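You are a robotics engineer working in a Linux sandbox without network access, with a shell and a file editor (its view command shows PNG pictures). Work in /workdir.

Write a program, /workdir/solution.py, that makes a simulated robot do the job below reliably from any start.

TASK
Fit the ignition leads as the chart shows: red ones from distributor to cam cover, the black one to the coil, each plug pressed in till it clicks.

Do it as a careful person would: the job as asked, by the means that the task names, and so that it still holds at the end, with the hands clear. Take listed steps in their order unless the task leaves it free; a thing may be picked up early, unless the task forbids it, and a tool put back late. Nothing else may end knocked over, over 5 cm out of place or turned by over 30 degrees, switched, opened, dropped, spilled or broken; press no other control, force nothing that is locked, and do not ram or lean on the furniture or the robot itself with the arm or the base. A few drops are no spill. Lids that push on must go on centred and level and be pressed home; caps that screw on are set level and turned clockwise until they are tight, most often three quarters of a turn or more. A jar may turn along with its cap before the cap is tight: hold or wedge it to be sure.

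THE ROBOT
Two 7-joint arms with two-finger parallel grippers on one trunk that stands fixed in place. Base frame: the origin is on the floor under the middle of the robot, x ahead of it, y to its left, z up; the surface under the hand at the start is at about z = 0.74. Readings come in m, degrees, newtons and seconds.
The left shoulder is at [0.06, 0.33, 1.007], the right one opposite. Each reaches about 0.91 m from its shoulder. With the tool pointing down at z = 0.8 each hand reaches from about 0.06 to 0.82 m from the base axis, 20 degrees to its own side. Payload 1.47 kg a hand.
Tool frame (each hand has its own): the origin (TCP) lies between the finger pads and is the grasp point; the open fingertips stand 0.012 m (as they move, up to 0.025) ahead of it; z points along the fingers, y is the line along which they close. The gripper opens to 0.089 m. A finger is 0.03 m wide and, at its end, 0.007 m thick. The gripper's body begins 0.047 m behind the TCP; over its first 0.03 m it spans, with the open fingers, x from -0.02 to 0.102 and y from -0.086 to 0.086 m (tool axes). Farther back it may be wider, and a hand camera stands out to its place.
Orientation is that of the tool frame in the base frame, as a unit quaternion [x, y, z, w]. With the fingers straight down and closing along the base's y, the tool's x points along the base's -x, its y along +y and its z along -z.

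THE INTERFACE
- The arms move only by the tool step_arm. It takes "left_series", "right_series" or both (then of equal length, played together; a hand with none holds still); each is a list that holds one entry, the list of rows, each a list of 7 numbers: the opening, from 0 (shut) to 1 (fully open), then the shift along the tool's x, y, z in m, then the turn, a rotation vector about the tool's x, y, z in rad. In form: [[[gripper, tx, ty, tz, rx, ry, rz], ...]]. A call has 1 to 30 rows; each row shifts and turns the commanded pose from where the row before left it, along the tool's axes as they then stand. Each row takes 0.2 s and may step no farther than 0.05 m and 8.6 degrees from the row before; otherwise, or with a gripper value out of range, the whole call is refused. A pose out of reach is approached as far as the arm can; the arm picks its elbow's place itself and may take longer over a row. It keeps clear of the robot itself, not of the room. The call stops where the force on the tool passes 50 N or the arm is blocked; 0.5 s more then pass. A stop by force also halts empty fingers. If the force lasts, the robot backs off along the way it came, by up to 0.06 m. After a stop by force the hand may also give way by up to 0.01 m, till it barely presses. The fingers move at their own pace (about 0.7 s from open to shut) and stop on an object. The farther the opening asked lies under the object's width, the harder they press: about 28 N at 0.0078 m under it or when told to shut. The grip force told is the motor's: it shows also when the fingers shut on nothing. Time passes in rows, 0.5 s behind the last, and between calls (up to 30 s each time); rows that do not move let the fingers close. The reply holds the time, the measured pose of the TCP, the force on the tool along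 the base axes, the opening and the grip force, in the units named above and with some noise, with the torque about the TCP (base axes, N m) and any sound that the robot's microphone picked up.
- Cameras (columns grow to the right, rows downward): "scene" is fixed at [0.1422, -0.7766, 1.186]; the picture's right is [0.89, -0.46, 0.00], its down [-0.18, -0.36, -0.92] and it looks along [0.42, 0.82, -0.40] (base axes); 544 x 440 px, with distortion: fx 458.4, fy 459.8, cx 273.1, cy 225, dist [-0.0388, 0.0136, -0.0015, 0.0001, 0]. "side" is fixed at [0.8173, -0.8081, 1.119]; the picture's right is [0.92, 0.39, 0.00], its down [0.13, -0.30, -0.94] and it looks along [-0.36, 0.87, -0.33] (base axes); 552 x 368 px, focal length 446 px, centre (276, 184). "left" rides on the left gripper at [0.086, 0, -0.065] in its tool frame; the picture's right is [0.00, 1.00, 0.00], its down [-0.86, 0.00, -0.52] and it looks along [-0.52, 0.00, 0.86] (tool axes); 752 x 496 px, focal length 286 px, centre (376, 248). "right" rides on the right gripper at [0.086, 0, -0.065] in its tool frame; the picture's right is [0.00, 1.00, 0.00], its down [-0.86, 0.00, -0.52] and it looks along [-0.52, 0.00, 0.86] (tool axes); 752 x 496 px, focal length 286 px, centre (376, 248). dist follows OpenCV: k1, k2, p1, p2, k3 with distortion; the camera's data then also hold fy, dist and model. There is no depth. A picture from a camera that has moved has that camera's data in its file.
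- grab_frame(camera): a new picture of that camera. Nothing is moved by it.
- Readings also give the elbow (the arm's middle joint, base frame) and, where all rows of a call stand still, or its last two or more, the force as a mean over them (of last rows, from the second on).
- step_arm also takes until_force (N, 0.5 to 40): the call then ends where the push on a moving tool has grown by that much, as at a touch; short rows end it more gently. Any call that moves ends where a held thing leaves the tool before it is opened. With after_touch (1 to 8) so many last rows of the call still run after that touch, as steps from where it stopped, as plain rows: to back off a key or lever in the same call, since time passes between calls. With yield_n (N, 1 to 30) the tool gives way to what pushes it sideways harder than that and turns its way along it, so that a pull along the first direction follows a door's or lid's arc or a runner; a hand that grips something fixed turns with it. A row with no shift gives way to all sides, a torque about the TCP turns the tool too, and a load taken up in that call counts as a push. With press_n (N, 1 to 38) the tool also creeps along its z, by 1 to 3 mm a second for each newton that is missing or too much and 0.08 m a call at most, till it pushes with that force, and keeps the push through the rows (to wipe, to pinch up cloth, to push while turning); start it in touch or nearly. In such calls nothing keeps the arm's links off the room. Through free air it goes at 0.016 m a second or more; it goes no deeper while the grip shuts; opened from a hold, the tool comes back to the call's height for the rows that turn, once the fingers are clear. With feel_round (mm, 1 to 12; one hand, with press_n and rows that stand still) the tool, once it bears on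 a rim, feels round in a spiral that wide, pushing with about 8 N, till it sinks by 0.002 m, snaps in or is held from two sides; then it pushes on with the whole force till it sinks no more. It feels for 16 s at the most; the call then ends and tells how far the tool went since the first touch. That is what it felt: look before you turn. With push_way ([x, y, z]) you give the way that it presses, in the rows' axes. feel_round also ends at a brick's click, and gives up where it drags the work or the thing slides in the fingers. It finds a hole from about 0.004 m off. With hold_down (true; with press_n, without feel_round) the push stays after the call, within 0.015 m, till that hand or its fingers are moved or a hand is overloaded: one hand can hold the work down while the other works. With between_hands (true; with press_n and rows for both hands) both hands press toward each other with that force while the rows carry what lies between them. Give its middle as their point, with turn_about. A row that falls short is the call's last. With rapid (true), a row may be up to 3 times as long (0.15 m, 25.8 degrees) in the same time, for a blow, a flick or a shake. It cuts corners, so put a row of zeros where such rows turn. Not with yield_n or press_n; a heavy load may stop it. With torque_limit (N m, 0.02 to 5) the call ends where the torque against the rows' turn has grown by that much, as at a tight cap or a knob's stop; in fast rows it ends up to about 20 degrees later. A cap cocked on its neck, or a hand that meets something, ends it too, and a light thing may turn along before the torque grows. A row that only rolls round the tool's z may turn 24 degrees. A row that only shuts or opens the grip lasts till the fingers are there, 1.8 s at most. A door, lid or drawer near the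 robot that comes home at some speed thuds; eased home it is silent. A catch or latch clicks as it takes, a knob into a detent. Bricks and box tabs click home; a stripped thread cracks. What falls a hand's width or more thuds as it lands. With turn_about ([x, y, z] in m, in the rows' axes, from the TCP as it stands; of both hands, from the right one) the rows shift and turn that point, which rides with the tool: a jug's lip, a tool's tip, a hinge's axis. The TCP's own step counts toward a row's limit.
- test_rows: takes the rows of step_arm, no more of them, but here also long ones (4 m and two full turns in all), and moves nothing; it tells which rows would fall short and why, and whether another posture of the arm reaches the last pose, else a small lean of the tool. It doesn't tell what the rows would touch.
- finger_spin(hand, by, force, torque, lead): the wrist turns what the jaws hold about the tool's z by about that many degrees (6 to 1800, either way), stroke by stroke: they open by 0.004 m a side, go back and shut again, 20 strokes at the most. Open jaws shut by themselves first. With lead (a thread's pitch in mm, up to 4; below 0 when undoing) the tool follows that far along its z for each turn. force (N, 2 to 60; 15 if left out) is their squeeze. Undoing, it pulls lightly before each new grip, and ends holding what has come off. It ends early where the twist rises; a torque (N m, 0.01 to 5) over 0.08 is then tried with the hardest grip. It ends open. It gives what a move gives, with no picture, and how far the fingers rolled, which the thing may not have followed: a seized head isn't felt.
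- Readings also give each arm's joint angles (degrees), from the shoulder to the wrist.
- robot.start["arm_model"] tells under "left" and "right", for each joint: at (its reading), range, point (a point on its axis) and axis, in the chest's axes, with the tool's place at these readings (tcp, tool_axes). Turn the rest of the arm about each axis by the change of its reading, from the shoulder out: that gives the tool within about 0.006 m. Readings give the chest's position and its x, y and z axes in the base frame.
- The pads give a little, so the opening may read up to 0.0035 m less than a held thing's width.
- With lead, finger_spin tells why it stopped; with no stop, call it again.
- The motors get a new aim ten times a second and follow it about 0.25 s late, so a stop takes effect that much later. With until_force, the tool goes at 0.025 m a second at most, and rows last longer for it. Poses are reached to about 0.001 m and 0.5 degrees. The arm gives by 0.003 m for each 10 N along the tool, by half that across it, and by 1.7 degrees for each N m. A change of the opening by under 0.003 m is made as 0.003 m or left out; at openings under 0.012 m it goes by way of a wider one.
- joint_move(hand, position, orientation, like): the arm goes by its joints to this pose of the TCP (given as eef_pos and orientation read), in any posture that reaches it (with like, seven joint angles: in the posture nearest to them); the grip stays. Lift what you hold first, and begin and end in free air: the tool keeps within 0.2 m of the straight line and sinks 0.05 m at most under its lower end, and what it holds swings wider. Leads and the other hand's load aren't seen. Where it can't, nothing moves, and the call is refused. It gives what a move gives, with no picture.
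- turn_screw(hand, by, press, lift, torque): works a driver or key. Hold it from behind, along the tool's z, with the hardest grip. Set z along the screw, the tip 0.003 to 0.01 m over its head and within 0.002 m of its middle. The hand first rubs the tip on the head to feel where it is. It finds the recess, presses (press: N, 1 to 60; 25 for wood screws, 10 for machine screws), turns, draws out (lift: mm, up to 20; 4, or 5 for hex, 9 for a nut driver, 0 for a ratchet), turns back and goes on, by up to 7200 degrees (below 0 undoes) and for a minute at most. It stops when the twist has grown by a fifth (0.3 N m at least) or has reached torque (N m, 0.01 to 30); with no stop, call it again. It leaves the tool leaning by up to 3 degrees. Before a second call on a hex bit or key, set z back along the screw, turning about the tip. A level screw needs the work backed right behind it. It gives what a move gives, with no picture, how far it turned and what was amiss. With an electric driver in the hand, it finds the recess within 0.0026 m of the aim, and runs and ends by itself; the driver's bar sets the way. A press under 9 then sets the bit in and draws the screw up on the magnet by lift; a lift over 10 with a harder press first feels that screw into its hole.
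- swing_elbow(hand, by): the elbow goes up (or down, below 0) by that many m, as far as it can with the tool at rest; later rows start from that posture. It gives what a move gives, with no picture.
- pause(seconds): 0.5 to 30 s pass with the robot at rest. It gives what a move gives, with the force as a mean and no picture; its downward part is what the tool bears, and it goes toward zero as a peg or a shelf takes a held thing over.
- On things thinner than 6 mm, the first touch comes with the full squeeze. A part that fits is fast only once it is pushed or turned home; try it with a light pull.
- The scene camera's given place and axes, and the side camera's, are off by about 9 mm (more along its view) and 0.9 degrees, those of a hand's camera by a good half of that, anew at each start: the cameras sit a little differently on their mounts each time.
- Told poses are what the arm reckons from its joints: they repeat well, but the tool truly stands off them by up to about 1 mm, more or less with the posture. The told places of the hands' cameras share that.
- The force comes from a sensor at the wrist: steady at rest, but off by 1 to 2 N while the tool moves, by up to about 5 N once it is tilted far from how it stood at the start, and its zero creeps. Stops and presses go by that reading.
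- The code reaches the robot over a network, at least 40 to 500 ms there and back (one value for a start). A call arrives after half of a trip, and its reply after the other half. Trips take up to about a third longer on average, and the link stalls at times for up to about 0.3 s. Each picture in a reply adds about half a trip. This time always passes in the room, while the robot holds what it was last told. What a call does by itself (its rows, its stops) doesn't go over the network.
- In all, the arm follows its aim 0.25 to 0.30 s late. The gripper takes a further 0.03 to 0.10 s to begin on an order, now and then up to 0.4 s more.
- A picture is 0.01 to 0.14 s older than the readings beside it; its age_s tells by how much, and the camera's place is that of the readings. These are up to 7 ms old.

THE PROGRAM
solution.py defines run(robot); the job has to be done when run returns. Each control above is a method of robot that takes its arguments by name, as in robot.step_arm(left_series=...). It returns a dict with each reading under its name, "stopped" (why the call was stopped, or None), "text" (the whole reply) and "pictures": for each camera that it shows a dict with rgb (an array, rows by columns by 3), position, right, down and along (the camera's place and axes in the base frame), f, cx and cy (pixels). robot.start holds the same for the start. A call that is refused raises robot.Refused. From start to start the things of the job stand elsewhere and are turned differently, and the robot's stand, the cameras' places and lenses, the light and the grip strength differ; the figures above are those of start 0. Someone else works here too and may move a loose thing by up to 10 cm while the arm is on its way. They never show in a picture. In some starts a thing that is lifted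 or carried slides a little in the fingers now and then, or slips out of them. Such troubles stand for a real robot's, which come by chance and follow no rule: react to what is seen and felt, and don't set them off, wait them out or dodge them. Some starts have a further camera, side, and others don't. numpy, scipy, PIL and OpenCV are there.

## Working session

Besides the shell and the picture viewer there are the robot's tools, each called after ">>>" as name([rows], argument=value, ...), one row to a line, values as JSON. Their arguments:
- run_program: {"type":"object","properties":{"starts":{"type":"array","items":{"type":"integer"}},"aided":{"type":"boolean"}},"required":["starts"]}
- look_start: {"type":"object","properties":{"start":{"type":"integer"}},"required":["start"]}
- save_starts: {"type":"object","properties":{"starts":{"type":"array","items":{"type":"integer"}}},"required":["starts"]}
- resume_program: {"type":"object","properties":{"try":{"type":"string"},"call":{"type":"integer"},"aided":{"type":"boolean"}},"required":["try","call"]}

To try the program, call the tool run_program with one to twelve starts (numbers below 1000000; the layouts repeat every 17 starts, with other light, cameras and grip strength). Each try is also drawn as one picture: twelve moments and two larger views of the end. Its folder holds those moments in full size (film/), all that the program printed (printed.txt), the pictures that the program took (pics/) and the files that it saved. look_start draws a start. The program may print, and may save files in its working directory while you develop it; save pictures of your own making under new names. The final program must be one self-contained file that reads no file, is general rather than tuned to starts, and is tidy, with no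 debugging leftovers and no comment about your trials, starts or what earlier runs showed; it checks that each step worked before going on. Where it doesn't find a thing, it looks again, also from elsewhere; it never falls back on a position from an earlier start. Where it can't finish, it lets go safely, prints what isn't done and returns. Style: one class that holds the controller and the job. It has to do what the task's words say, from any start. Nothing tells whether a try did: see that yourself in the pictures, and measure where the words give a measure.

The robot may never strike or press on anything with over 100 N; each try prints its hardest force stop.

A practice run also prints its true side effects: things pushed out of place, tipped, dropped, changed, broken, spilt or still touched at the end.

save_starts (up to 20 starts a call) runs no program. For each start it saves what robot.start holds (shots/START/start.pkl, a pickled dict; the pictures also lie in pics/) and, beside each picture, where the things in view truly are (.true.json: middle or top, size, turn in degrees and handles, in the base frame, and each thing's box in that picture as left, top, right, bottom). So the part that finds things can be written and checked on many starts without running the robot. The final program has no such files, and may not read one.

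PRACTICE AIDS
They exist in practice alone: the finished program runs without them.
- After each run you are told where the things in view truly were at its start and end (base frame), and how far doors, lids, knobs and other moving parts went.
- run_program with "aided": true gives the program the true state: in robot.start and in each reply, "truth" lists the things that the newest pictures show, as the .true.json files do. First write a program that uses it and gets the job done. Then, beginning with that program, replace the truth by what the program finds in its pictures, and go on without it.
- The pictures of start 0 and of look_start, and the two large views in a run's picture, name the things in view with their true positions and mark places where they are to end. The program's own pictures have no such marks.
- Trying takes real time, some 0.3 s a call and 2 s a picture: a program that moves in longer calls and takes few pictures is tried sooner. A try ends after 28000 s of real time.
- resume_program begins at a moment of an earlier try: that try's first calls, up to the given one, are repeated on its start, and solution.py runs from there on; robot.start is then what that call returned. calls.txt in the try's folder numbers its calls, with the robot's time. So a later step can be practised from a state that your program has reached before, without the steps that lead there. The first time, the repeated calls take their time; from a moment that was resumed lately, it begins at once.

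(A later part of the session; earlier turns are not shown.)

```bash
cd /workdir; cat src/70_job.py src/90_run.py; cat dev/wrap.py dev/m_a.py dev/lib.py dev/sum.sh
```

```text
    # ------------------------------------------------------------------ sorting the leads on the bench

    def lane(self, y):
        """A place on the line behind the row along which a lead is laid out before it is fitted."""
        row = self.sockets["C"][0]
        return np.array([min(row + 0.18, max(row + 0.15, 0.6)) + self.lane_shift, y, BENCH + BOOT_RADIUS])

    def plugs_in(self, views):
        """The loose plugs in the views, each once and as the nearest view shows it."""
        plugs = []
        for view in views:
            for plug in self.find_plugs(view):
                plug.views, plug.range = [view], np.linalg.norm(plug.shoulder - view.place)
                plugs.append(plug)
        single = []
        for plug in sorted(plugs, key=lambda plug: plug.range):
            if all(np.linalg.norm(other.shoulder - plug.shoulder) > (0.03 if other.colour == plug.colour else 0.015)
                   for other in single if other.views[0] is not plug.views[0]):
                single.append(plug)
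        return single

    def scan(self, failures):
        """The loose plugs seen from the hands' rests, also past narrowed fingers, and after each failure from new places."""
        for hand in SIDE:
            self.rest(hand)
        views = [self.picture(hand) for hand in SIDE]
        self.find_chart(views)
        self.set_opening("right", 0.014)
        views.append(self.picture("right"))
        if failures:
            (row, middle), (ahead, aside) = self.sockets["C"][:2], 0.05 * heading(100 * failures)[:2]
            spots = (row + 0.03, -0.85, 180), (row + 0.05, -0.6, -100), (row + 0.19, middle - 0.09, 180)
            views += [self.look_down("right", x + ahead, y + aside, 0.34, fingers) for x, y, fingers in spots]
        return self.plugs_in([view for view in views if view is not None])

    def best_drag(self, options):
        """The (hand, plug, route) that is easiest to do, of options (hand, plug, route, extra cost), or None."""
        grips = [self.plan_drag_grip(*option[:3]) for option in options]
        costs = [(grip.cost + option[3], option[:3]) for grip, option in zip(grips, options) if grip is not None]
        return min(costs, key=lambda cost: cost[0])[1] if costs else None

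    def drag_best(self, options):
        choice = self.best_drag(options)
        return choice and self.drag(*choice)

    def park(self, options):
        """Do the easiest of these drags to the yard, the last part with a new grip if the first doesn't reach so far."""
        choice = self.best_drag(options)
        laid = choice and self.drag(*choice, watched=True)
        if laid and laid.shoulder[1] > choice[2][-1][0][1] + 0.06:
            self.drag("right", laid, [stop for stop in choice[2] if stop[0][1] < laid.shoulder[1] - 0.05], watched=True)
        return laid

    def yard_route(self, plug, others):
        """The way for a right plug that takes its lead out of the lane and lays it beside those in the yard.

        Each red lead goes less deep and farther back than the last, so that its near plug stands out.
        The black one lies behind them all.
        """
        row, lane = self.sockets["C"][0], self.lane(0)[0]
        x, y = plug.shoulder[:2]
        gate = np.array([np.clip(x, row + 0.1, row + 0.2), min(y, self.sockets["coil"][1]) - 0.15, 0])
        if plug.colour == "black":
            end = np.array([lane + 0.09, YARD_DEPTHS[1] - LEAD_LENGTH["black"] - 0.01, 0])
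            return [(np.r_[max(gate[0], lane + 0.06), gate[1:]], heading(-85)), (end, heading(-90))]
        waiting = [other.shoulder[1] for other in others
                   if other.colour == "red" and other.axis[1] > 0 and other.shoulder[1] < LANE_END + 0.05]
        step = max(YARD_PITCH * len(waiting), np.clip(max(waiting, default=-1.0) + YARD_PITCH, *YARD_DEPTHS) - YARD_DEPTHS[0])
        end = np.array([max(row - 0.07, 0.27) + step, min(YARD_DEPTHS[0] + step, YARD_DEPTHS[1]) - LEAD_LENGTH["red"], 0])
        bends = [(gate, heading(-90)), ((gate + 3 * end) / 4 - (0.02, 0, 0), heading(-85))] if gate[1] > end[1] + 0.1 else []
        return bends + [(end, heading(-80))]

    def lane_route(self, plug, y):
        """The way for a left plug that pulls its lead along the lane, up to y."""
        entry = np.clip(plug.shoulder[1] + 0.08, self.sockets["coil"][1] - 0.1, y)
        return [(self.lane(entry), heading(85)), (self.lane(y), heading(90))]

    def return_route(self, plug):
        """A U-turn, after which the plug leads the other way."""
        side, (x, y) = np.sign(plug.axis[1]), plug.shoulder[:2]
        x = min(max(x, self.lane(0)[0] - 0.1), self.lane(0)[0] + 0.02)
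        return [(np.array([x + out, y - side * back, 0]), heading(side * way))
                for out, back, way in ((0.02, 0.02, 20), (0.05, 0.14, -40), (0.04, 0.32, -60))]

    def parking_options(self, plugs, strays, keep):
        """Drags that take strays to the yard: the front ones first, the black one late, and the plug keep last of all."""
        def may_end_a_stray(plug):
            return any(stray is plug or stray.colour == plug.colour and stray.shoulder[1] > plug.shoulder[1] + 0.15
                       for stray in strays)

        return [("right", plug, self.yard_route(plug, plugs),
                 12 * plug.shoulder[0] + 1.5 * (plug.colour == "black") + 3 * (plug is keep))
                for plug in plugs if not self.points_left(plug) and may_end_a_stray(plug)
                and plug.shoulder[1] > LANE_END - LEAD_LENGTH[plug.colour] - 0.01]

    def part(self, head, options):
        """Hold one lead by its left plug while another, which has hooked onto it, is pulled away. True if that moved."""
        choice = self.best_drag(options)
        found = choice and self.take("left", head)
        if not found:
            return False
        moved = self.drag(*choice, gently=True)
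        self.let_go("left", max(found[1].opening + 0.004, 0.024), found[1].away)
        return moved

    def stir(self, plugs, awkward):
        """When the plain moves fail: take any of the awkward plugs to the yard, or turn its lead round. True if one moved."""
        options = [(hand, plug, self.return_route(plug), 1) for plug in awkward for hand in SIDE]
        options += [("right", plug, self.yard_route(plug, plugs), 0) for plug in awkward
                    if not self.points_left(plug) and plug.shoulder[1] > LANE_END - 0.2]
        return self.drag_best([(hand, plug, route, extra + 3 * (plug.shoulder[1] < LANE_END))
                               for hand, plug, route, extra in options])

    def lay_out(self, colour, afresh):
        """Get one lead of that colour to lie straight and alone in the lane, afresh even if it does; returns its left plug."""
        goal, handover = self.sockets["C"][1] + np.array([LANE_GOAL[colour], 0.17])
        fetched, failures = False, 0
        for _ in range(45):
            plugs = self.scan(failures)
            heads = [plug for plug in plugs if plug.colour == colour and self.points_left(plug)]
            head = max(heads, key=lambda plug: plug.shoulder[1], default=None)
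            tail = head and self.mate(head, plugs)
            strays = [plug for plug in plugs if plug.shoulder[1] > LANE_END and plug is not head and plug is not tail]
            handed = head is not None and head.shoulder[1] > handover - 0.06
            if failures % 3 == 2:
                done = self.stir(plugs, strays or [plug for plug in plugs if plug.colour == colour])
            elif strays and not (fetched and handed) and failures < 6:
                done = self.park(self.parking_options(plugs, strays, None))
            elif not handed:
                fetched = done = self.drag_best([("right", plug, self.lane_route(plug, handover), -12 * plug.shoulder[:2].sum())
                                                 for plug in heads])
            elif tail is not None and head.shoulder[1] > goal + 0.04 and failures % 3 == 0:
                done = self.draw_right(tail)
            elif abs(head.shoulder[1] - goal) > 0.04 or self.plan_fit_grip("left", head) is None:
                done = self.drag("left", head, self.lane_route(head, goal))
            elif strays and failures < 6:
                done = self.part(head, self.parking_options(plugs, strays, tail))
            elif tail is not None and (afresh or not self.within_reach(tail)):
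                done, afresh = self.draw_right(tail), False
            elif tail is not None:
                self.rest("right")
                return head
            else:
                done = False
            failures = 0 if done else failures + 1
            if failures > 11:
                break
        raise RuntimeError(f"no {colour} lead could be laid out")

    def draw_right(self, tail):
        """Pull a lead by its right plug into the lane, a little past its place and off the wall. True if it moved."""
        y = self.sockets["C"][1] + LANE_GOAL[tail.colour] - LEAD_LENGTH[tail.colour] - 0.07
        return self.drag("right", tail, [(self.lane(y), heading(-90))])

    def within_reach(self, tail):
        """Whether the right hand can take that plug, also once lifting the lead's other end has drawn it to the left."""
        drawn = Record(colour=tail.colour, shoulder=tail.shoulder + (0, 0.035, 0), axis=tail.axis)
        return all(self.plan_fit_grip("right", plug) for plug in (tail, drawn))

    @staticmethod
    def points_left(plug):
        return plug.axis[1] > 0.2

    @staticmethod
    def mate(end, plugs):
        """The plug at the other end of a lead that lies about straight, or None."""
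        def slack(plug):
            return LEAD_LENGTH[end.colour] - np.linalg.norm(plug.shoulder - end.shoulder)

        others = [plug for plug in plugs if plug.colour == end.colour and -0.03 < slack(plug) < 0.06
                  and plug.axis @ (plug.shoulder - end.shoulder) > 0]
        return min(others, key=lambda plug: abs(slack(plug)), default=None)

    # ------------------------------------------------------------------ the job

    def take_both_ends(self, colour, afresh):
        """Grip the laid-out lead with the left hand, tilt that out of the way, and grip the other end with the right."""
        head = self.lay_out(colour, afresh)
        if not self.pick_up("left", head):
            return False
        head.shoulder, way, pitch = self.held["left"].lay
        if not self.carry([{"left": (head.shoulder + 0.02 * UP, way, pitch)}, {"left": (head.shoulder + 0.035 * UP, 90, 45)}]):
            return False
        tail = self.mate(head, self.plugs_in([self.picture("right")]))
        if tail is None or not self.pick_up("right", tail):
            return False
        shoulder, way, pitch = self.held["right"].lay
        return self.carry([{**self.trail[-1], "right": (shoulder + (0, 0.008, 0.02), way, pitch)}])

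    def fit_lead(self, colour, ends, afresh):
        """One try at a lead. True once both of its plugs have clicked home and the hands are away."""
        if not self.take_both_ends(colour, afresh):
            return False
        if not self.carry(self.plan_carry(colour, ends)):
            return False
        if not all(self.holding(hand) and self.seat(hand, name) for hand, name in ends.items()):
            return False
        self.withdraw(ends)
        self.fitted.append((colour, ends))
        self.misses.clear()
        self.snagged = False
        for hand in SIDE:
            self.rest(hand)
        return True

    def put_down(self):
        """Take what the hands hold back the way that it came, out of its socket if need be, and lay it in the lane."""
        for stop in reversed(self.trail):
            for hand in [hand for hand in self.held if not self.holding(hand)]:
                del self.held[hand]
                self.snagged = True
                self.shift(hand, 0.05 * (UP + heading(45 * SIDE[hand])))
                self.rest(hand)
            if "right" in self.held and "right" not in stop:
                self.lay_down("right")
            self.move_plugs(stop)
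        self.trail.clear()
        for hand in list(self.held):
            self.lay_down(hand)

    def lay_down(self, hand):
        shoulder, way, pitch = self.held[hand].lay
        self.move_plugs({hand: (shoulder + 0.003 * UP, way, pitch)})
        del self.held[hand]
        self.let_go(hand, 0.03)
        self.rest(hand)

    def fit_all(self):
        for colour, ends in LEADS[len(self.fitted):]:
            for attempt, self.lane_shift in enumerate(LANE_SHIFTS):
                if self.fit_lead(colour, ends, afresh=attempt > 0):
                    break
                self.put_down()
            else:
                raise RuntimeError(f"a {colour} lead would not go in")

    def empty_sockets(self):
        """Names of the sockets whose open hole shows from the hands' rests."""
        return {name for hand in SIDE for name in self.sight_sockets(self.picture(hand), self.sockets, 0.003)}

    def work(self):
        """Do the job, or as much of it as can be done, end with the hands empty and clear, and tell how it stands."""
        try:
            self.survey()
            self.fit_all()
        except (RuntimeError, self.robot.Refused) as trouble:
            print("Stopped:", trouble)
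            self.put_down()
            for hand in SIDE:
                if self.opening[hand] == 0:
                    self.let_go(hand, 0.03)
        empty = set()
        if self.sockets:
            for hand in SIDE:
                self.rest(hand)
            empty = self.empty_sockets()
        undone = [f"{colour} lead {' to '.join(ends.values())}" for colour, ends in LEADS
                  if (colour, ends) not in self.fitted or empty & set(ends.values())]
        print("Not fitted: " + ", ".join(undone) if undone else "All five leads are fitted.")


def run(robot):
    LeadFitter(robot).work()


# ======================= development only =======================
import pickle, time, os, sys, traceback
np.set_printoptions(precision=4, suppress=True, linewidth=220)
_log = []
def print(*a):
    if not _log: _log.append(open('log.txt', 'w', buffering=1))
    _log[0].write(' '.join(map(str, a)) + '\n')
class Proxy:
    def __init__(s, r, F):
        s.r = r; s.F = F; s.start = r.start; s.Refused = r.Refused; s.n = 0
    def __getattr__(s, k):
        f = getattr(s.r, k)
        def g(**a):
            s.n += 1
            if time.time() - T0 > LIMIT * 60: raise TimeoutError('dev limit')
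            try:
                out = f(**a)
            except s.r.Refused as e:
                print('   REFUSED', k, e); raise
            if 'truth' in out: s.F.truth = out['truth']
            if k != 'grab_frame':
                extra = [l[:200] for l in out['text'].split('\n') if not l.startswith(('left_', 'right_', 'chest', 'time', 'left joints', 'right joints'))]
                if 'as much as was asked' in str(out['stopped']) and a.get('until_force', 0) < 6: pass
                elif out['stopped'] or extra: print(f'   [{s.n} t={out["time"]}] {k}', out['stopped'], extra)
            return out
        return g
class Dev(LeadFitter):
    def __init__(s, robot):
        s.truth = robot.start.get('truth'); s.npic = 0; s.tag = ''
        found = None
        if robot.start['time'] > 0:
            import glob
            for p in sorted(glob.glob('/workdir/runs/*/ckpt_*.pkl')):
                d = pickle.load(open(p, 'rb'))
                if abs(d.get('time', -9) - robot.start['time']) < 0.11 and all(np.linalg.norm(d['at'][h] - robot.start[h + '_eef_pos']) < 0.001 for h in SIDE): found = p
            found = found or RESUME
            s.arm_model = lambda hand: None
        LeadFitter.__init__(s, Proxy(robot, s))
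        s.stage = ''
        if found:
            del s.arm_model
            s.load(found); s.stage = found.split('ckpt_')[1][:-4]; print('resumed', found)
    def log(s, *a): print(f'[{s.robot.n} t={s.state["time"]:.0f}]', *a)
    def picture(s, hand):
        v = LeadFitter.picture(s, hand); s.npic += 1
        d = dict(vars(v)); d['rgb'] = v.rgb.astype(np.uint8); d['truth'] = s.truth; d['tag'] = s.tag
        d['pose'] = s.pose(hand); d['held'] = s.held.get(hand); d['caller'] = [f.name for f in traceback.extract_stack()[-6:-1]]
        pickle.dump(d, open(f'view_{s.npic:03d}.pkl', 'wb'))
        cv2.imwrite(f'view_{s.npic:03d}.png', d['rgb'][..., ::-1])
        v.number = s.npic; s.log('pic', s.npic, hand, s.tag)
        return v
    def shot(s, cam, name):
        cv2.imwrite(f'{name}_{cam}.png', s.robot.grab_frame(camera=cam)['pictures'][cam]['rgb'][..., ::-1])
    def film(s, name):
        s.nfilm = getattr(s, 'nfilm', 0) + 1
        for cam in FILM:
            try: s.shot(cam, f'f{s.nfilm:02d}_{name}')
            except s.robot.Refused: pass
    def calibrate(s, hand, views):
        t = time.time(); seen = LeadFitter.calibrate(s, hand, views)
        s.log('calib', hand, len(views), s.camera_error[hand] * 1000, len(seen), 'cpu', round(time.time() - t, 1))
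        return seen
    def run_rows(s, stops, step, angle, options):
        names = [f.name for f in traceback.extract_stack()[-8:-1]]
        if s.sockets and not {'insert', 'withdraw'} & set(names):
            for hand in stops[0]:
                last, j, worst = s.aim[hand], s.joints(hand), (1, None)
                for stop in stops:
                    for pose in s.between(last, stop[hand], 0.02, 6):
                        k = s.inverse(hand, *pose, j); j = j if k is None else k
                        worst = min(worst, (s.room_gap(hand, *pose, j), pose[0]), key=lambda w: w[0])
                    last = stop[hand]
                if worst[0] < 0.004: s.log('NEAR', hand, round(worst[0] * 1000, 1), worst[1].round(3), [n for n in names if n not in ('play', 'follow')][-4:])
        return LeadFitter.run_rows(s, stops, step, angle, options)
    def travel(s, hand, place, axes):
        ok = LeadFitter.travel(s, hand, place, axes)
        if not ok or VERBOSE: s.log('travel', hand, place, ok, np.degrees(s.joints(hand)).round(0), ((s.pose(hand)[0] - place) * 1000).round(1))
        return ok
    def save(s, name):
        d = {k: v for k, v in vars(s).items() if k not in ('robot', 'state')}; d['calls'] = s.robot.n; d['time'] = s.state['time']; d['at'] = {h: s.pose(h)[0] for h in SIDE}
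        pickle.dump(d, open(f'ckpt_{name}.pkl', 'wb')); s.log('CHECKPOINT', name, 'calls', s.robot.n)
    def load(s, path):
        d = pickle.load(open(path, 'rb')); s.robot.n = d.pop('calls'); vars(s).update(d)
    def shut_on(s, hand, grip):
        want = grip.place.copy(); r = LeadFitter.shut_on(s, hand, grip)
        s.log('take', hand, r, want, 'dz', round((grip.place[2] - want[2]) * 1000, 1), 'open', round(grip.opening, 4), 'lift', grip.lift, 'lean', round(90 - dip(grip.axes[:, 2])), 'cost', round(float(getattr(grip, 'cost', 0)), 2), '->', s.state[hand + '_opening'])
        return r
    def approach(s, hand, plug, plan):
        r = LeadFitter.approach(s, hand, plug, plan)
        s.log('approach', hand, plug.colour, plug.shoulder[:2], r and f'moved {np.linalg.norm(r[0].shoulder - plug.shoulder) * 1000:.0f}')
        return r
    def drag(s, hand, plug, route, gently=False, watched=False):
        s.log('DRAG', sys._getframe(1).f_code.co_name, sys._getframe(2).f_code.co_name, hand, plug.colour, plug.shoulder[:2].round(2), '->', np.round(route[-1][0][:2], 2))
        r = LeadFitter.drag(s, hand, plug, route, gently, watched)
        if not r: s.log('DRAG failed')
        else: s.log('  laid', r.shoulder[:2].round(2))
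        return r
    @staticmethod
    def brief(plugs): return [(plug.colour[0], *plug.shoulder[:2].round(2).tolist(), round(bearing(plug.axis))) for plug in plugs]
    def scan(s, failures):
        r = LeadFitter.scan(s, failures); s.log('scan', s.brief(r)); return r
    def left_plugs(s):
        r = LeadFitter.left_plugs(s); s.log('  watch', s.pose('right')[0][:2].round(2), s.brief(r)); return r
    def best_drag(s, options):
        r = LeadFitter.best_drag(s, options)
        if options: s.log('options' if r else 'NO GRIP', [(o[0], o[1].shoulder[:2].round(3).tolist()) for o in options])
        return r
    def measure_tilt(s, hand, plug):
        r = LeadFitter.measure_tilt(s, hand, plug); s.log('tilt', hand, r.shoulder, round(dip(r.axis), 1), round(bearing(r.axis)), len(r.views)); return r
    def seat(s, hand, name):
        s.log('seat', name); return LeadFitter.seat(s, hand, name)
    def press_home(s, hand, level):
        r = LeadFitter.press_home(s, hand, level); s.log('probe', r, 'depth', round((level - s.pose(hand)[0][2]) * 1000, 1)); return r
    def take_both_ends(s, colour, afresh):
        r = LeadFitter.take_both_ends(s, colour, afresh)
        if r: s.save('both%d' % len(s.fitted))
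        return r
    def fit_lead(s, colour, ends, afresh):
        r = LeadFitter.fit_lead(s, colour, ends, afresh)
        if r: s.save(ends['left'])
        else: s.log('FAILED TRY', ends, list(s.held)); s.film('failed')
        return r
    def survey(s):
        if not s.stage: LeadFitter.survey(s); s.save('survey')
    def empty_sockets(s):
        r = LeadFitter.empty_sockets(s); s.log('EMPTY', r); return r
    def let_go(s, hand, opening, away=UP):
        s.log('let go', hand, s.pose(hand)[0], 'opening', s.state[hand + '_opening'])
        LeadFitter.let_go(s, hand, opening, away)
VERBOSE = False
T0 = time.time(); LIMIT = 90
RESUME = None
FILM = ('scene',)
def run(robot):
    try:
        Dev(robot).work()
    except Exception:
        print(traceback.format_exc())
import glob,pickle,time,json,sys,os
exec(''.join(open(f).read() for f in sorted(glob.glob('/workdir/src/[0-8]*.py'))))
np.set_printoptions(precision=4,suppress=True,linewidth=220)
sys.path.insert(0,'/workdir'); from mont import mont
def fitter(s,run=None,ck='survey'):
    st=pickle.load(open(f'/workdir/shots/{s%17}/start.pkl','rb')); F=LeadFitter(Record(start=st))
    p=f'/workdir/runs/{run}_start{s}/ckpt_{ck}.pkl'
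    if run and os.path.exists(p): vars(F).update(pickle.load(open(p,'rb')))
    return F
def view(F,run,s,n):
    v=Record(**pickle.load(open(f'/workdir/runs/{run}_start{s}/view_{n:03d}.pkl','rb'))); v.rgb=v.rgb.astype(np.float32); v.number=n
    return F.correct_view(v,F.camera_error[v.hand])
def views(F,run,s):
    return [view(F,run,s,int(p[-7:-4])) for p in sorted(glob.glob(f'/workdir/runs/{run}_start{s}/view_*.pkl'))]
def bgr(v): return np.ascontiguousarray(v.rgb[...,::-1].astype(np.uint8))
def true_plugs(things):
    out=[]
    leads=[t for t in things if 'lead' in t['name']]
    ends=[np.array(c) for l in leads for c in l['corners']]
    for t in things:
        if 'plug' in t['name']:
            c=np.array(t['centre']); e=min(ends,key=lambda e:np.linalg.norm(e-c)) if ends else c+1
            a=unit(c-e) if np.linalg.norm(c-e)<0.035 else None
            out.append(Record(colour=t['name'].split()[0],centre=c,axis=a,shoulder=None if a is None else c+a*0.011,raw=t))
    return out
def start_truth(s):
    th=[]
    for f in glob.glob(f'/workdir/shots/{s%17}/pics/*.true.json'):
        for t in json.load(open(f))['things']:
            if not any(t['name']==u['name'] and t['centre']==u['centre'] for u in th): th.append(t)
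    return th
#!/bin/bash
# usage: sum.sh RUN START  -> brief of the log
sed 's/"[a-z]* joints allow a turn about the tool.s z of: \[[^]]*\]"\(, \)\?//g' /workdir/runs/$1_start$2/log.txt | grep -v "None \[\]$" | grep -v "pic \|  press\|options\|let go\|heard: snap\|calib" | sed "s/np.float64//g; s/array//g; s/'//g; s/, /,/g" | cut -c1-${3:-170}
```

```bash
cd /workdir; dev/sum.sh 030 1551 200 | sed -n '/CHECKPOINT S2/,$p' | head -150
```

```text
[644 t=1062] CHECKPOINT S2 calls 644
[648 t=1065] scan [(b,0.65,-0.44,78),(r,0.52,-0.46,78),(r,0.42,-0.52,66),(b,0.69,-0.78,-72)]
[648 t=1065] DRAG drag_best lay_out right black [ 0.65 -0.44] -> [0.6  0.07]
[651 t=1071] approach right black [ 0.6546 -0.4353] moved 1
[659 t=1082] take right True [ 0.651  -0.4547  0.7678] dz 4.5 open 0.027 lift 0.0 lean 40 cost 0.0 -> 0.016
[663 t=1093]   laid [0.6  0.07]
[669 t=1100] scan [(b,0.67,-0.28,-66),(r,0.52,-0.46,78),(b,0.6,0.06,84),(r,0.42,-0.51,78)]
[669 t=1100] DRAG lay_out take_both_ends left black [0.6  0.06] -> [0.6  0.21]
[672 t=1107] approach left black [0.6012 0.0609] moved 3
[677 t=1116] take left True [0.6006 0.0433 0.7678] dz 1.8 open 0.027 lift 0.0 lean 40 cost 1.44 -> 0.016
[681 t=1122]   laid [0.6  0.21]
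[688 t=1132] scan [(b,0.61,0.2,84),(r,0.52,-0.46,78),(r,0.42,-0.51,78),(b,0.66,-0.14,-72)]
[692 t=1140] approach left black [0.6052 0.2049] moved 2
[697 t=1147] tilt left [0.607  0.2054 0.7481] -1.9 83 3
[702 t=1155] take left True [0.6031 0.1752 0.7659] dz 1.3 open 0.03 lift 0.0 lean 57 cost 0.0 -> 0.016
[709 t=1166] approach right black [ 0.6806 -0.0927] moved 8
[712 t=1171] tilt right [ 0.6765 -0.0971  0.7503] 37.7 -70 2
[717 t=1178] take right True [ 0.6681 -0.0745  0.7681] dz 3.6 open 0.03 lift 0.0 lean 19 cost 0.0 -> 0.016
[718 t=1180] CHECKPOINT both2 calls 718
[723 t=1189] seat C
[743 t=1211] probe True depth 13.5
[743 t=1211] seat coil
[757 t=1228] probe False depth 5.7
[768 t=1241] probe False depth 5.6
[778 t=1252] probe False depth 0.4
[792 t=1269] probe False depth 5.6
[801 t=1280] probe False depth 4.3
[811 t=1292] probe False depth -1.2
[817 t=1299] probe False depth -1.3
[827 t=1311] probe False depth -0.7
[836 t=1322] probe False depth 3.4
[846 t=1334] probe False depth -0.2
[857 t=1347] probe False depth -0.0
[858 t=1348] FAILED TRY {left: C,right: coil} [left,right]
   [860 t=1349.8] step_arm None [heard: pop]
[881 t=1385] scan [(b,0.61,0.21,72),(r,0.52,-0.46,78),(r,0.42,-0.51,84),(b,0.7,-0.11,-54)]
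[881 t=1385] DRAG draw_right lay_out right black [ 0.7  -0.11] -> [ 0.62 -0.23]
[885 t=1392] approach right black [ 0.6975 -0.1105] moved 1
[893 t=1404] take right True [ 0.686  -0.0982  0.7674] dz 4.6 open 0.027 lift 0.0 lean 20 cost 1.02 -> 0.016
[897 t=1411]   laid [ 0.63 -0.23]
[903 t=1419] scan [(r,0.52,-0.46,72),(b,0.64,0.12,72),(b,0.63,-0.23,-84),(r,0.42,-0.51,78)]
[903 t=1419] DRAG lay_out take_both_ends left black [0.64 0.12] -> [0.62 0.21]
[906 t=1425] approach left black [0.6359 0.1244] moved 1
[911 t=1434] take left True [0.6298 0.1052 0.7678] dz 2.0 open 0.027 lift 0.0 lean 40 cost 1.26 -> 0.016
[915 t=1440]   laid [0.62 0.21]
[922 t=1450] scan [(b,0.63,0.2,78),(r,0.52,-0.46,72),(r,0.42,-0.51,78),(b,0.65,-0.14,-78)]
[926 t=1458] approach left black [0.6326 0.2047] moved 1
[931 t=1465] tilt left [0.6332 0.2046 0.7484] -0.8 78 3
[939 t=1477] take left True [0.6272 0.1751 0.7659] dz 1.1 open 0.03 lift 0.0 lean 57 cost 0.0 -> 0.016
[945 t=1486] approach right black [ 0.6746 -0.1107] moved 3
[948 t=1491] tilt right [ 0.676  -0.1111  0.7502] 33.7 -78 2
[956 t=1504] take right True [ 0.6709 -0.0879  0.7684] dz 4.4 open 0.03 lift 0.0 lean 23 cost 0.0 -> 0.016
[957 t=1505] CHECKPOINT both2 calls 957
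[962 t=1514] seat C
[984 t=1539] probe True depth 13.7
[984 t=1539] seat coil
[998 t=1555] probe False depth 6.2
[1008 t=1567] probe False depth 0.7
[1022 t=1583] probe False depth 6.3
[1036 t=1600] probe False depth 6.2
[1049 t=1615] probe False depth 6.3
[1058 t=1626] probe False depth -0.8
[1067 t=1636] probe False depth 0.7
[1075 t=1646] probe False depth -0.6
[1085 t=1658] probe False depth -0.6
[1095 t=1670] probe False depth 1.0
[1108 t=1686] probe False depth 6.2
[1109 t=1687] FAILED TRY {left: C,right: coil} [left,right]
   [1111 t=1688.8] step_arm None [heard: pop]
[1132 t=1726] scan [(b,0.63,0.2,72),(r,0.52,-0.46,78),(r,0.42,-0.51,78),(b,0.69,-0.12,-60)]
[1132 t=1726] DRAG draw_right lay_out right black [ 0.69 -0.12] -> [ 0.6  -0.23]
[1136 t=1734] approach right black [ 0.6884 -0.1233] moved 3
[1141 t=1742] take right True [ 0.6778 -0.1105  0.7674] dz 4.6 open 0.027 lift 0.0 lean 20 cost 0.94 -> 0.016
[1145 t=1749]   laid [ 0.6  -0.23]
[1151 t=1758] scan [(r,0.52,-0.46,78),(b,0.65,0.12,66),(b,0.61,-0.23,-84),(r,0.42,-0.51,78)]
[1151 t=1758] DRAG lay_out take_both_ends left black [0.65 0.12] -> [0.6  0.21]
[1154 t=1763] approach left black [0.6452 0.1159] moved 2
[1159 t=1772] take left True [0.6403 0.105  0.7637] dz 2.0 open 0.027 lift 0.0 lean 0 cost 1.46 -> 0.016
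[1163 t=1778]   laid [0.6  0.21]
[1170 t=1788] scan [(b,0.61,0.21,78),(r,0.52,-0.46,72),(r,0.42,-0.51,78),(b,0.62,-0.14,-78)]
[1174 t=1795] approach left black [0.6066 0.2067] moved 1
[1179 t=1802] tilt left [0.6073 0.2063 0.7484] -0.8 79 3
[1187 t=1814] take left True [0.6017 0.1767 0.7659] dz 1.2 open 0.03 lift 0.0 lean 57 cost 0.0 -> 0.016
[1193 t=1824] approach right black [ 0.6526 -0.1027] moved 10
[1196 t=1828] tilt right [ 0.6494 -0.109   0.7504] 34.8 -78 2
[1204 t=1840] take right True [ 0.6444 -0.0856  0.7683] dz 3.4 open 0.03 lift 0.0 lean 22 cost 0.0 -> 0.016
[1205 t=1841] CHECKPOINT both2 calls 1205
[1210 t=1851] seat C
[1231 t=1874] probe True depth 13.6
[1231 t=1874] seat coil
[1245 t=1891] probe False depth 5.4
[1254 t=1902] probe False depth -1.4
[1268 t=1918] probe False depth 5.3
[1276 t=1928] probe False depth 1.6
[1288 t=1942] probe False depth 5.4
[1295 t=1950] probe False depth -1.5
[1303 t=1960] probe False depth -0.7
[1310 t=1968] probe False depth -1.4
[1317 t=1977] probe False depth -1.5
[1326 t=1988] probe False depth 0.0
[1341 t=2005] probe False depth 5.3
[1342 t=2007] FAILED TRY {left: C,right: coil} [left,right]
   [1344 t=2008.7] step_arm None [heard: pop]
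[1365 t=2044] scan [(b,0.61,0.21,78),(r,0.52,-0.46,78),(r,0.42,-0.51,78),(b,0.68,-0.12,-60)]
[1365 t=2044] DRAG draw_right lay_out right black [ 0.68 -0.12] -> [ 0.64 -0.23]
[1368 t=2050] approach right black [ 0.6784 -0.1193] moved 2
[1373 t=2058] take right True [ 0.6683 -0.1068  0.7674] dz 5.0 open 0.027 lift 0.0 lean 20 cost 1.14 -> 0.016
[1377 t=2065]   laid [ 0.64 -0.23]
[1383 t=2073] scan [(r,0.52,-0.46,78),(b,0.63,0.12,78),(b,0.65,-0.22,-84),(r,0.42,-0.51,84)]
[1383 t=2073] DRAG lay_out take_both_ends left black [0.63 0.12] -> [0.64 0.21]
[1386 t=2079] approach left black [0.6346 0.1247] moved 2
[1394 t=2091] take left True [0.6319 0.1062 0.7678] dz 2.0 open 0.027 lift 0.0 lean 40 cost 1.29 -> 0.0164
[1398 t=2098]   laid [0.64 0.21]
[1405 t=2107] scan [(b,0.65,0.2,78),(r,0.52,-0.46,78),(r,0.42,-0.51,78),(b,0.66,-0.14,-72)]
[1409 t=2115] approach left black [0.6486 0.2047] moved 0
[1414 t=2122] tilt left [0.6489 0.2048 0.748 ] -0.3 77 3
[1419 t=2130] take left True [0.6423 0.1755 0.7659] dz 1.1 open 0.03 lift 0.0 lean 57 cost 0.0 -> 0.016
[1422 t=2134] approach right black [ 0.6912 -0.1089] None
[1422 t=2134] FAILED TRY {left: C,right: coil} [left]
[1434 t=2151] scan [(b,0.65,0.21,72),(r,0.52,-0.46,78),(r,0.42,-0.52,72),(b,0.7,-0.13,-66)]
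[1434 t=2151] DRAG draw_right lay_out right black [ 0.7  -0.13] -> [ 0.58 -0.23]
[1438 t=2158] approach right black [ 0.6992 -0.1279] moved 1
[1440 t=2161] NEAR right 3.9 [ 0.687 -0.107  0.763] [take,shut_on,shut_on,shift]
[1443 t=2166] take right True [ 0.6869 -0.1066  0.7674] dz 4.3 open 0.027 lift 0.0 lean 20 cost 1.27 -> 0.016
[1447 t=2173]   laid [ 0.58 -0.23]
[1453 t=2181] scan [(r,0.52,-0.46,78),(b,0.65,0.11,60),(b,0.59,-0.23,-84),(r,0.42,-0.51,78)]
[1453 t=2181] DRAG lay_out take_both_ends left black [0.65 0.11] -> [0.58 0.21]
[1456 t=2187] approach left black [0.6524 0.1093] moved 2
[1462 t=2197] take left True [0.6454 0.0956 0.7674] dz 1.5 open 0.027 lift 0.0 lean 20 cost 1.54 -> 0.016
[1466 t=2204]   laid [0.59 0.21]
[1473 t=2214] scan [(b,0.59,0.2,78),(r,0.52,-0.46,78),(r,0.42,-0.51,78),(b,0.61,-0.14,-78)]
[1477 t=2221] approach left black [0.5926 0.2027] moved 3
[1482 t=2229] tilt left [0.5933 0.2056 0.7483] -0.8 79 3
[1487 t=2236] take left True [0.5877 0.176  0.7659] dz 0.6 open 0.03 lift 0.0 lean 57 cost 0.0 -> 0.016
[1493 t=2246] approach right black [ 0.6366 -0.1047] moved 9
[1498 t=2253] tilt right [ 0.633  -0.1103  0.751 ] 33.5 -79 3
[1505 t=2263] take right True [ 0.6283 -0.0864  0.7684] dz 3.7 open 0.03 lift 0.0 lean 23 cost 0.0 -> 0.0164
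[1506 t=2264] CHECKPOINT both2 calls 1506
[1511 t=2273] seat C
[1532 t=2297] probe True depth 13.7
[1532 t=2297] seat coil
[1546 t=2313] probe False depth 5.4
[1554 t=2323] probe False depth -2.0
[1565 t=2336] probe False depth 5.3
[1572 t=2345] probe False depth -1.7
[1586 t=2361] probe False depth 5.3
[1596 t=2373] probe False depth -2.2
[1606 t=2385] probe False depth -0.1
[1616 t=2397] probe False depth -0.9
[1623 t=2405] probe False depth -1.6
```

```bash
cd /workdir; for r in 027 028 030; do for d in runs/${r}_start*; do s=${d##*start}; echo -n "$r $s L$((s%17)): "; awk '/tilt right/{t=$(NF-2); n=$NF} /tilt left/{l=$(NF-2)} /seat /{ if($NF=="coil"||$NF=="C"){ on=1; printf " | %s (tilt %s)", $NF, ($NF=="C"? l: t"/"n)} else on=0} /probe/{ if(on) printf " %s", $NF}' $d/log.txt | cut -c1-230; echo; done; done | grep -v '^$'
```

```text
027 1039 L2:  | C (tilt -3.0) 14.5 | coil (tilt 21.3/2) 13.3
027 1500 L4:  | C (tilt -1.1) 12.9 | coil (tilt 22.2/3) 12.8
027 1502 L6:  | C (tilt -2.3) 13.8 | coil (tilt 22.4/3) 14.4
027 1503 L7:  | C (tilt -0.1) 13.4 | coil (tilt 21.9/3) 14.0
027 1505 L9:  | C (tilt -0.8) 12.9 | coil (tilt 21.2/2) 13.6
027 1507 L11:  | C (tilt -3.0) 13.8 | coil (tilt 23.8/3) 13.3
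027 1508 L12:  | C (tilt -0.0) 13.9 | coil (tilt 23.8/3) 12.4
027 1509 L13:  | C (tilt -0.9) 14.0 | coil (tilt 26.5/3) 14.4
027 1510 L14:  | C (tilt -4.1) 13.1 | coil (tilt 21.9/3) 13.9
027 1511 L15:  | C (tilt -1.2) 13.5 | coil (tilt 22.8/2) 12.9
027 1512 L16:  | C (tilt -3.2) 15.2 | coil (tilt 24.0/3) 14.4
027 1515 L2:  | C (tilt 0.5) 13.2 | coil (tilt 22.5/2) 13.0
028 1513 L0:  | C (tilt 1.4) 13.1 | coil (tilt 20.5/3) 13.5
028 1514 L1:  | C (tilt -2.3) 12.4 | coil (tilt 23.7/3) 13.7
028 1515 L2:  | C (tilt -2.2) 13.3 | coil (tilt 19.2/2) 14.0
028 1516 L3:  | C (tilt -0.9) 12.5 | coil (tilt 22.9/3) 14.0
028 1518 L5:  | C (tilt -3.2) 13.7 | coil (tilt 22.8/2) 13.6
028 1519 L6:  | C (tilt -6.5) 13.7 | coil (tilt 21.1/3) 0.5 -0.3 13.4
028 1521 L8:  | C (tilt -0.4) 12.9 | coil (tilt 21.8/3) 13.7
028 1523 L10: 
028 1525 L12:  | C (tilt -2.1) 12.2 | coil (tilt 22.4/3) 13.4
028 1527 L14:  | C (tilt -4.7) 12.8 | coil (tilt 22.2/3) 13.3
028 1529 L16:  | C (tilt -0.8) -1.2 -1.6 -0.8 13.0 | coil (tilt 21.6/3) 13.4
028 1532 L2:  | C (tilt -0.7) 14.6 | coil (tilt 28.1/2) 14.0
030 1523 L10:  | C (tilt -0.3) 13.5 | coil (tilt 21.6/3) 14.3
030 1550 L3:  | C (tilt -1.0) 1.0 -0.8 12.9 | coil (tilt 21.2/3) 14.0
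030 1551 L4:  | C (tilt -1.9) 13.5 | coil (tilt 37.7/2) 5.7 5.6 0.4 5.6 4.3 -1.2 -1.3 -0.7 3.4 -0.2 -0.0 | C (tilt -0.8) 13.7 | coil (tilt 33.7/2) 6.2 0.7 6.3 6.2 6.3 -0.8 0.7 -0.6 -0.6 1.0 6.2 | C (tilt -0.8) 13.6 | coil (tilt 34.8/2) 5.4 -1.
030 1552 L5:  | C (tilt -3.5) 13.3 | coil (tilt 19.5/3) 13.6
030 1553 L6:  | C (tilt -10.4) 9.6 2.3 2.1 14.7 | coil (tilt 23.5/3) 14.7
030 1555 L8:  | C (tilt -1.2) 13.9 | coil (tilt 25.7/3) 13.4
030 1556 L9:  | C (tilt -0.4) 13.1 | coil (tilt 17.3/2) 13.7
030 1558 L11:  | C (tilt -0.7) 13.8 | coil (tilt 23.6/3) 12.4
030 1559 L12:  | C (tilt -0.5) 11.7 | coil (tilt 20.3/3) 13.2
030 1561 L14:  | C (tilt -1.6) 0.8 -0.5 0.2 12.5 | coil (tilt 23.2/3) 13.6
030 1563 L16:  | C (tilt -2.7) 12.6 | coil (tilt 22.8/3) 13.7
030 1566 L2:  | C (tilt 0.7) 1.8 1.8 0.5 13.0 | coil (tilt 22.2/2) 14.3
```

```bash
cd /workdir; grep -n "pic \|tilt\|seat\|approach\|take " runs/030_start1551/log.txt | sed -n '/t=1140/,/t=1400/p' | cut -c1-160 | head -40; cat src/10_kin.py | sed -n 1,160p
```

```text
359:[692 t=1140] pic 181 left 
360:[692 t=1140] approach left black [0.6052 0.2049] moved 2
361:[694 t=1142] pic 182 left 
362:[696 t=1145] pic 183 left 
363:[697 t=1147] tilt left [0.607  0.2054 0.7481] -1.9 83 3
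364:[702 t=1155] take left True [0.6031 0.1752 0.7659] dz 1.3 open 0.03 lift 0.0 lean 57 cost 0.0 -> 0.016
365:[705 t=1158] pic 184 right 
366:[709 t=1166] pic 185 right 
367:[709 t=1166] approach right black [ 0.6806 -0.0927] moved 8
368:[711 t=1168] pic 186 right 
369:[712 t=1171] tilt right [ 0.6765 -0.0971  0.7503] 37.7 -70 2
370:[717 t=1178] take right True [ 0.6681 -0.0745  0.7681] dz 3.6 open 0.03 lift 0.0 lean 19 cost 0.0 -> 0.016
372:[723 t=1189] seat C
373:[724 t=1189] pic 187 left 
376:[743 t=1211] seat coil
377:[744 t=1211] pic 188 right 
393:[878 t=1382] pic 189 left 
394:[879 t=1382] pic 190 right 
395:[881 t=1385] pic 191 right 
398:[885 t=1392] pic 192 right 
399:[885 t=1392] approach right black [ 0.6975 -0.1105] moved 1
400:[893 t=1404] take right True [ 0.686  -0.0982  0.7674] dz 4.6 open 0.027 lift 0.0 lean 20 cost 1.02 -> 0.016
403:[900 t=1416] pic 193 left 
404:[901 t=1416] pic 194 right 
405:[903 t=1419] pic 195 right 
408:[906 t=1425] pic 196 left 
409:[906 t=1425] approach left black [0.6359 0.1244] moved 1
410:[911 t=1434] take left True [0.6298 0.1052 0.7678] dz 2.0 open 0.027 lift 0.0 lean 40 cost 1.26 -> 0.016
413:[919 t=1447] pic 197 left 
414:[920 t=1447] pic 198 right 
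415:[922 t=1450] pic 199 right 
417:[926 t=1458] pic 200 left 
418:[926 t=1458] approach left black [0.6326 0.2047] moved 1
419:[928 t=1461] pic 201 left 
420:[930 t=1463] pic 202 left 
421:[931 t=1465] tilt left [0.6332 0.2046 0.7484] -0.8 78 3
422:[939 t=1477] take left True [0.6272 0.1751 0.7659] dz 1.1 open 0.03 lift 0.0 lean 57 cost 0.0 -> 0.016
423:[942 t=1480] pic 203 right 
424:[945 t=1486] pic 204 right 
425:[945 t=1486] approach right black [ 0.6746 -0.1107] moved 3
    # ------------------------------------------------------------------ arm model and clearance

    def arm_model(self, hand):
        model = self.state["arm_model"][hand]
        axes, origin = np.array(self.state["chest axes"]).T, np.array(self.state["chest position"])
        return Record(at=np.radians(model["at"]), limits=np.radians(model["range"]),
                      points=np.array(model["point"]) @ axes.T + origin,
                      axes=unit(np.array(model["axis"]) @ axes.T), tcp=axes @ model["tcp"] + origin,
                      tool=Rotation.from_matrix(axes @ np.array(model["tool_axes"]).T).as_matrix())

    def forward(self, hand, joints):
        """Tool place and axes, and each joint's point and axis."""
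        arm = self.arms[hand]
        rotation, shift = np.eye(3), np.zeros(3)
        points, axes = np.empty((7, 3)), np.empty((7, 3))
        for i in range(7):
            points[i], axes[i] = rotation @ arm.points[i] + shift, rotation @ arm.axes[i]
            rotation = rotation @ turn(arm.axes[i] * (joints[i] - arm.at[i]))
            shift = points[i] - rotation @ arm.points[i]
        return rotation @ arm.tcp + shift, rotation @ arm.tool, points, axes

    def inverse(self, hand, place, axes, joints):
        """Joint angles near the given ones that reach the pose with the elbow up and not stretched, or None."""
        low, high = (self.arms[hand].limits + np.radians([10, -10])).T
        low[3] = np.radians(38)
        joints = np.clip(joints, low, high)
        for _ in range(40):
            at, tool, points, turns = self.forward(hand, joints)
            error = np.r_[place - at, 0.25 * turn_vector(axes @ tool.T)]
            if np.linalg.norm(error) < 5e-4:
                return joints
            jacobian = np.vstack([np.cross(turns, at - points).T, 0.25 * turns.T])
            jacobian[:, 2] *= 0.3
            step = jacobian.T @ np.linalg.solve(jacobian @ jacobian.T + 1e-4 * np.eye(6), error)
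            step[2] *= 0.3
            joints = np.clip(joints + step * min(1.0, 0.5 / np.abs(step).max()), low, high)
        return None

    def posture(self, hand, place, axes):
        """The upright posture in which all of the job is done, for that pose, or None."""
        shoulder = self.arms[hand].points[0]
        wrist = place - 0.25 * axes[:, 2] - shoulder
        if np.linalg.norm(wrist) > 0.73:
            return None
        joints = np.radians([0.0, 15, 0, 100, 0, 95, 0])
        joints[0] = np.arctan2(wrist[1], wrist[0]) * np.sign(self.arms[hand].axes[0][2])
        _, tool, _, turns = self.forward(hand, joints)
        swing = turn(np.cross(tool[:, 2], axes[:, 2])) @ tool[:, 0]
        joints[6] = np.arctan2(np.cross(swing, axes[:, 0]) @ axes[:, 2], swing @ axes[:, 0])
        joints[6] *= np.sign(turns[6] @ tool[:, 2])
        joints = self.inverse(hand, place, axes, joints)
        if joints is None or abs(joints[2]) > np.radians(45) or abs(joints[4]) > np.radians(110):
            return None
        return joints

    @staticmethod
    def hand_shape(opening):
        """Spheres (x, y, z, radius) in the tool frame that stand for the gripper; the first 8 are the fingertips."""
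        inner, tip = opening / 2, FINGER_TIP - 1.6 * opening ** 2 + 0.0004
        knuckle = 0.046 + 0.37 * opening
        half = [(x, inner + y, tip, 0.0) for x in (-FINGER_HALF_WIDTH, FINGER_HALF_WIDTH) for y in (0.0, 0.006)]
        half += [(x, inner + 0.007, z, 0.0) for x in (-FINGER_HALF_WIDTH, FINGER_HALF_WIDTH) for z in (0.01, -0.012)]
        half += [(0, inner + 0.005, 0.006, 0.009), (0, inner + 0.008, -0.018, 0.01),
                 (0, (inner + 0.008 + knuckle) / 2, -0.031, 0.009), (0, knuckle, -0.044, 0.009),
                 (0, 0.032, -0.068, 0.025), (0, 0.025, -0.105, 0.032), (0, 0.012, -0.145, 0.039)]
        spheres = [(x, sign * y, z, r) for x, y, z, r in half for sign in (-1, 1)]
        spheres += [(0, 0, -0.068, 0.025), (0, 0, -0.19, 0.042), (0, 0, -0.245, 0.048), (-0.046, 0, -0.095, 0.017),
                    (-0.046, 0, -0.113, 0.017), (0.097, 0, -0.084, 0.022), (0.062, 0, -0.11, 0.01)]
        return np.array(spheres)

    def fixtures(self):
        """The cam cover, the feet of distributor and coil as boxes (middle, half sizes), and the rest as posts."""
        cover, towers, coil = (self.sockets["S1"] + self.sockets["S4"]) / 2, self.sockets["C"], self.sockets["coil"]
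        boxes = [(cover - (0.008, 0, 0.058), (0.057, 0.167, 0.05)), (cover - (0.008, 0, 0.086), (0.067, 0.177, 0.014)),
                 (towers - 0.096 * UP, (0.038, 0.065, 0.004)), (coil - 0.096 * UP, (0.03, 0.048, 0.004))]
        posts = [(towers - 0.018 * UP, 0.046), (coil - 0.018 * UP, 0.026)]
        posts += [(top, 0.016 if name[0] == "S" else 0.0095) for name, top in self.sockets.items()]
        posts += [(self.sockets[name] + BOOT_LENGTH * UP, BOOT_RADIUS) for _, ends in self.fitted for name in ends.values()]
        return boxes, posts

    def room_distance(self, points):
        """Distance from points to the fixtures, the chart and the wall beside the cam cover."""
        if not self.sockets:
            return np.full(len(points), 1.0)
        boxes, posts = self.fixtures()
        wall = self.sockets["S1"][1] + 0.205
        parts = [box_distance(points, *box) for box in boxes] + [post_distance(points, *post) for post in posts]
        parts += [wall - points[:, 1], box_distance(points, (0.3, wall, 1.01), (1.0, 0.05, 0.025))]
        if self.chart is not None:
            parts.append(self.chart_distance(points))
        return np.min(parts, axis=0)

    def chart_distance(self, points):
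        """The chart leans back from the front edge of its foot."""
        chart = self.chart
        offset = points - chart.middle
        ahead = offset @ chart.facing + np.interp(offset[:, 2], (0.0, 0.01, 0.056, CHART_HEIGHT), (0.0, 0.005, 0.005, 0.115))
        beside = np.abs(offset @ np.cross(UP, chart.facing)) - CHART_WIDTH / 2 - 0.005
        over = np.stack([ahead, beside, offset[:, 2] - CHART_HEIGHT], -1)
        return np.linalg.norm(np.maximum(over, 0), axis=-1) + np.minimum(over.max(-1), 0)

    def arch_distance(self, points):
        """Distance from points to the space that the cords of the fitted leads arch through."""
        gaps = np.full(len(points), 1.0)
        for colour, ends in self.fitted:
            one, other = (self.sockets[name] for name in ends.values())
            half = np.abs(one - other) / 2 + (0.005, 0.01, ARCH_HEIGHT[colour] / 2)
            gaps = np.minimum(gaps, box_distance(points, (one + other) / 2 + half[2] * UP, half))
        return gaps

    def hand_clearance(self, place, axes, opening):
        """Least gap between the gripper and the room or the fitted leads; the fingers may touch the bench."""
        shape = self.hand_shape(opening)
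        points = place + shape[:, :3] @ axes.T
        gaps = np.minimum(self.room_distance(points), self.arch_distance(points)) - shape[:, 3]
        body = shape[:, 2] < -0.02
        return min(gaps.min(), (points[body, 2] - shape[body, 3]).min() - BENCH)

    def hands_gap(self, hand, place, axes):
        """Least gap between the gripper at that pose and the other one where it stands."""
        shape, (other_place, other_axes) = self.hand_shape(LOOK_OPENING), self.aim[OTHER[hand]]
        own, other = place + shape[:, :3] @ axes.T, other_place + shape[:, :3] @ other_axes.T
        return (np.linalg.norm(own[:, None] - other, axis=-1) - shape[:, 3:] - shape[:, 3]).min()

    def arm_shape(self, hand, joints):
        """Spheres (x, y, z, radius) for elbow, forearm and wrist; the wrist's housing stands out to the arm's own side."""
        _, _, points, axes = self.forward(hand, joints)
        elbow, wrist, back, out = points[3], points[4], SIDE[hand] * axes[4], SIDE[hand] * axes[5]
        spheres = [(*elbow, 0.08), (*(wrist + 0.3 * back), 0.06)]
        spheres += [(*(elbow + (wrist - elbow) * share), 0.055) for share in (0.2, 0.4, 0.6)]
        spheres += [(*(wrist + behind * back + aside * out), 0.046)
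                    for behind, aside in ((0.2, 0), (0.14, 0), (0.07, 0), (0, 0), (0.1, 0.05), (0.05, 0.06), (0, 0.06))]
        return np.array(spheres)

    def arm_clearance(self, hand, joints):
        spheres = self.arm_shape(hand, joints)
        return (np.minimum(self.room_distance(spheres[:, :3]), spheres[:, 2] - BENCH) - spheres[:, 3]).min() - ARM_MARGIN

    def room_gap(self, hand, place, axes, joints):
        """Least gap between gripper or arm and what doesn't give way."""
        shape = self.hand_shape(self.opening[hand])
        return min((self.room_distance(place + shape[:, :3] @ axes.T) - shape[:, 3]).min(),
                   self.arm_clearance(hand, joints) + ARM_MARGIN)

    def arch_touch(self, hand, joints):
        """How far the forearm dips into the arches, which give way to it."""
        spheres = self.arm_shape(hand, joints)[1:]
        return max((spheres[:, 3] - self.arch_distance(spheres[:, :3])).max(), 0.0)

    def usable(self, hand, place, axes, opening, gap):
        """The posture for a pose that is in reach and that far clear of the room, or None."""
        if self.hand_clearance(place, axes, opening) < gap:
            return None
        joints = self.posture(hand, place, axes)
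        return joints if joints is not None and self.arm_clearance(hand, joints) > 0 else None
```

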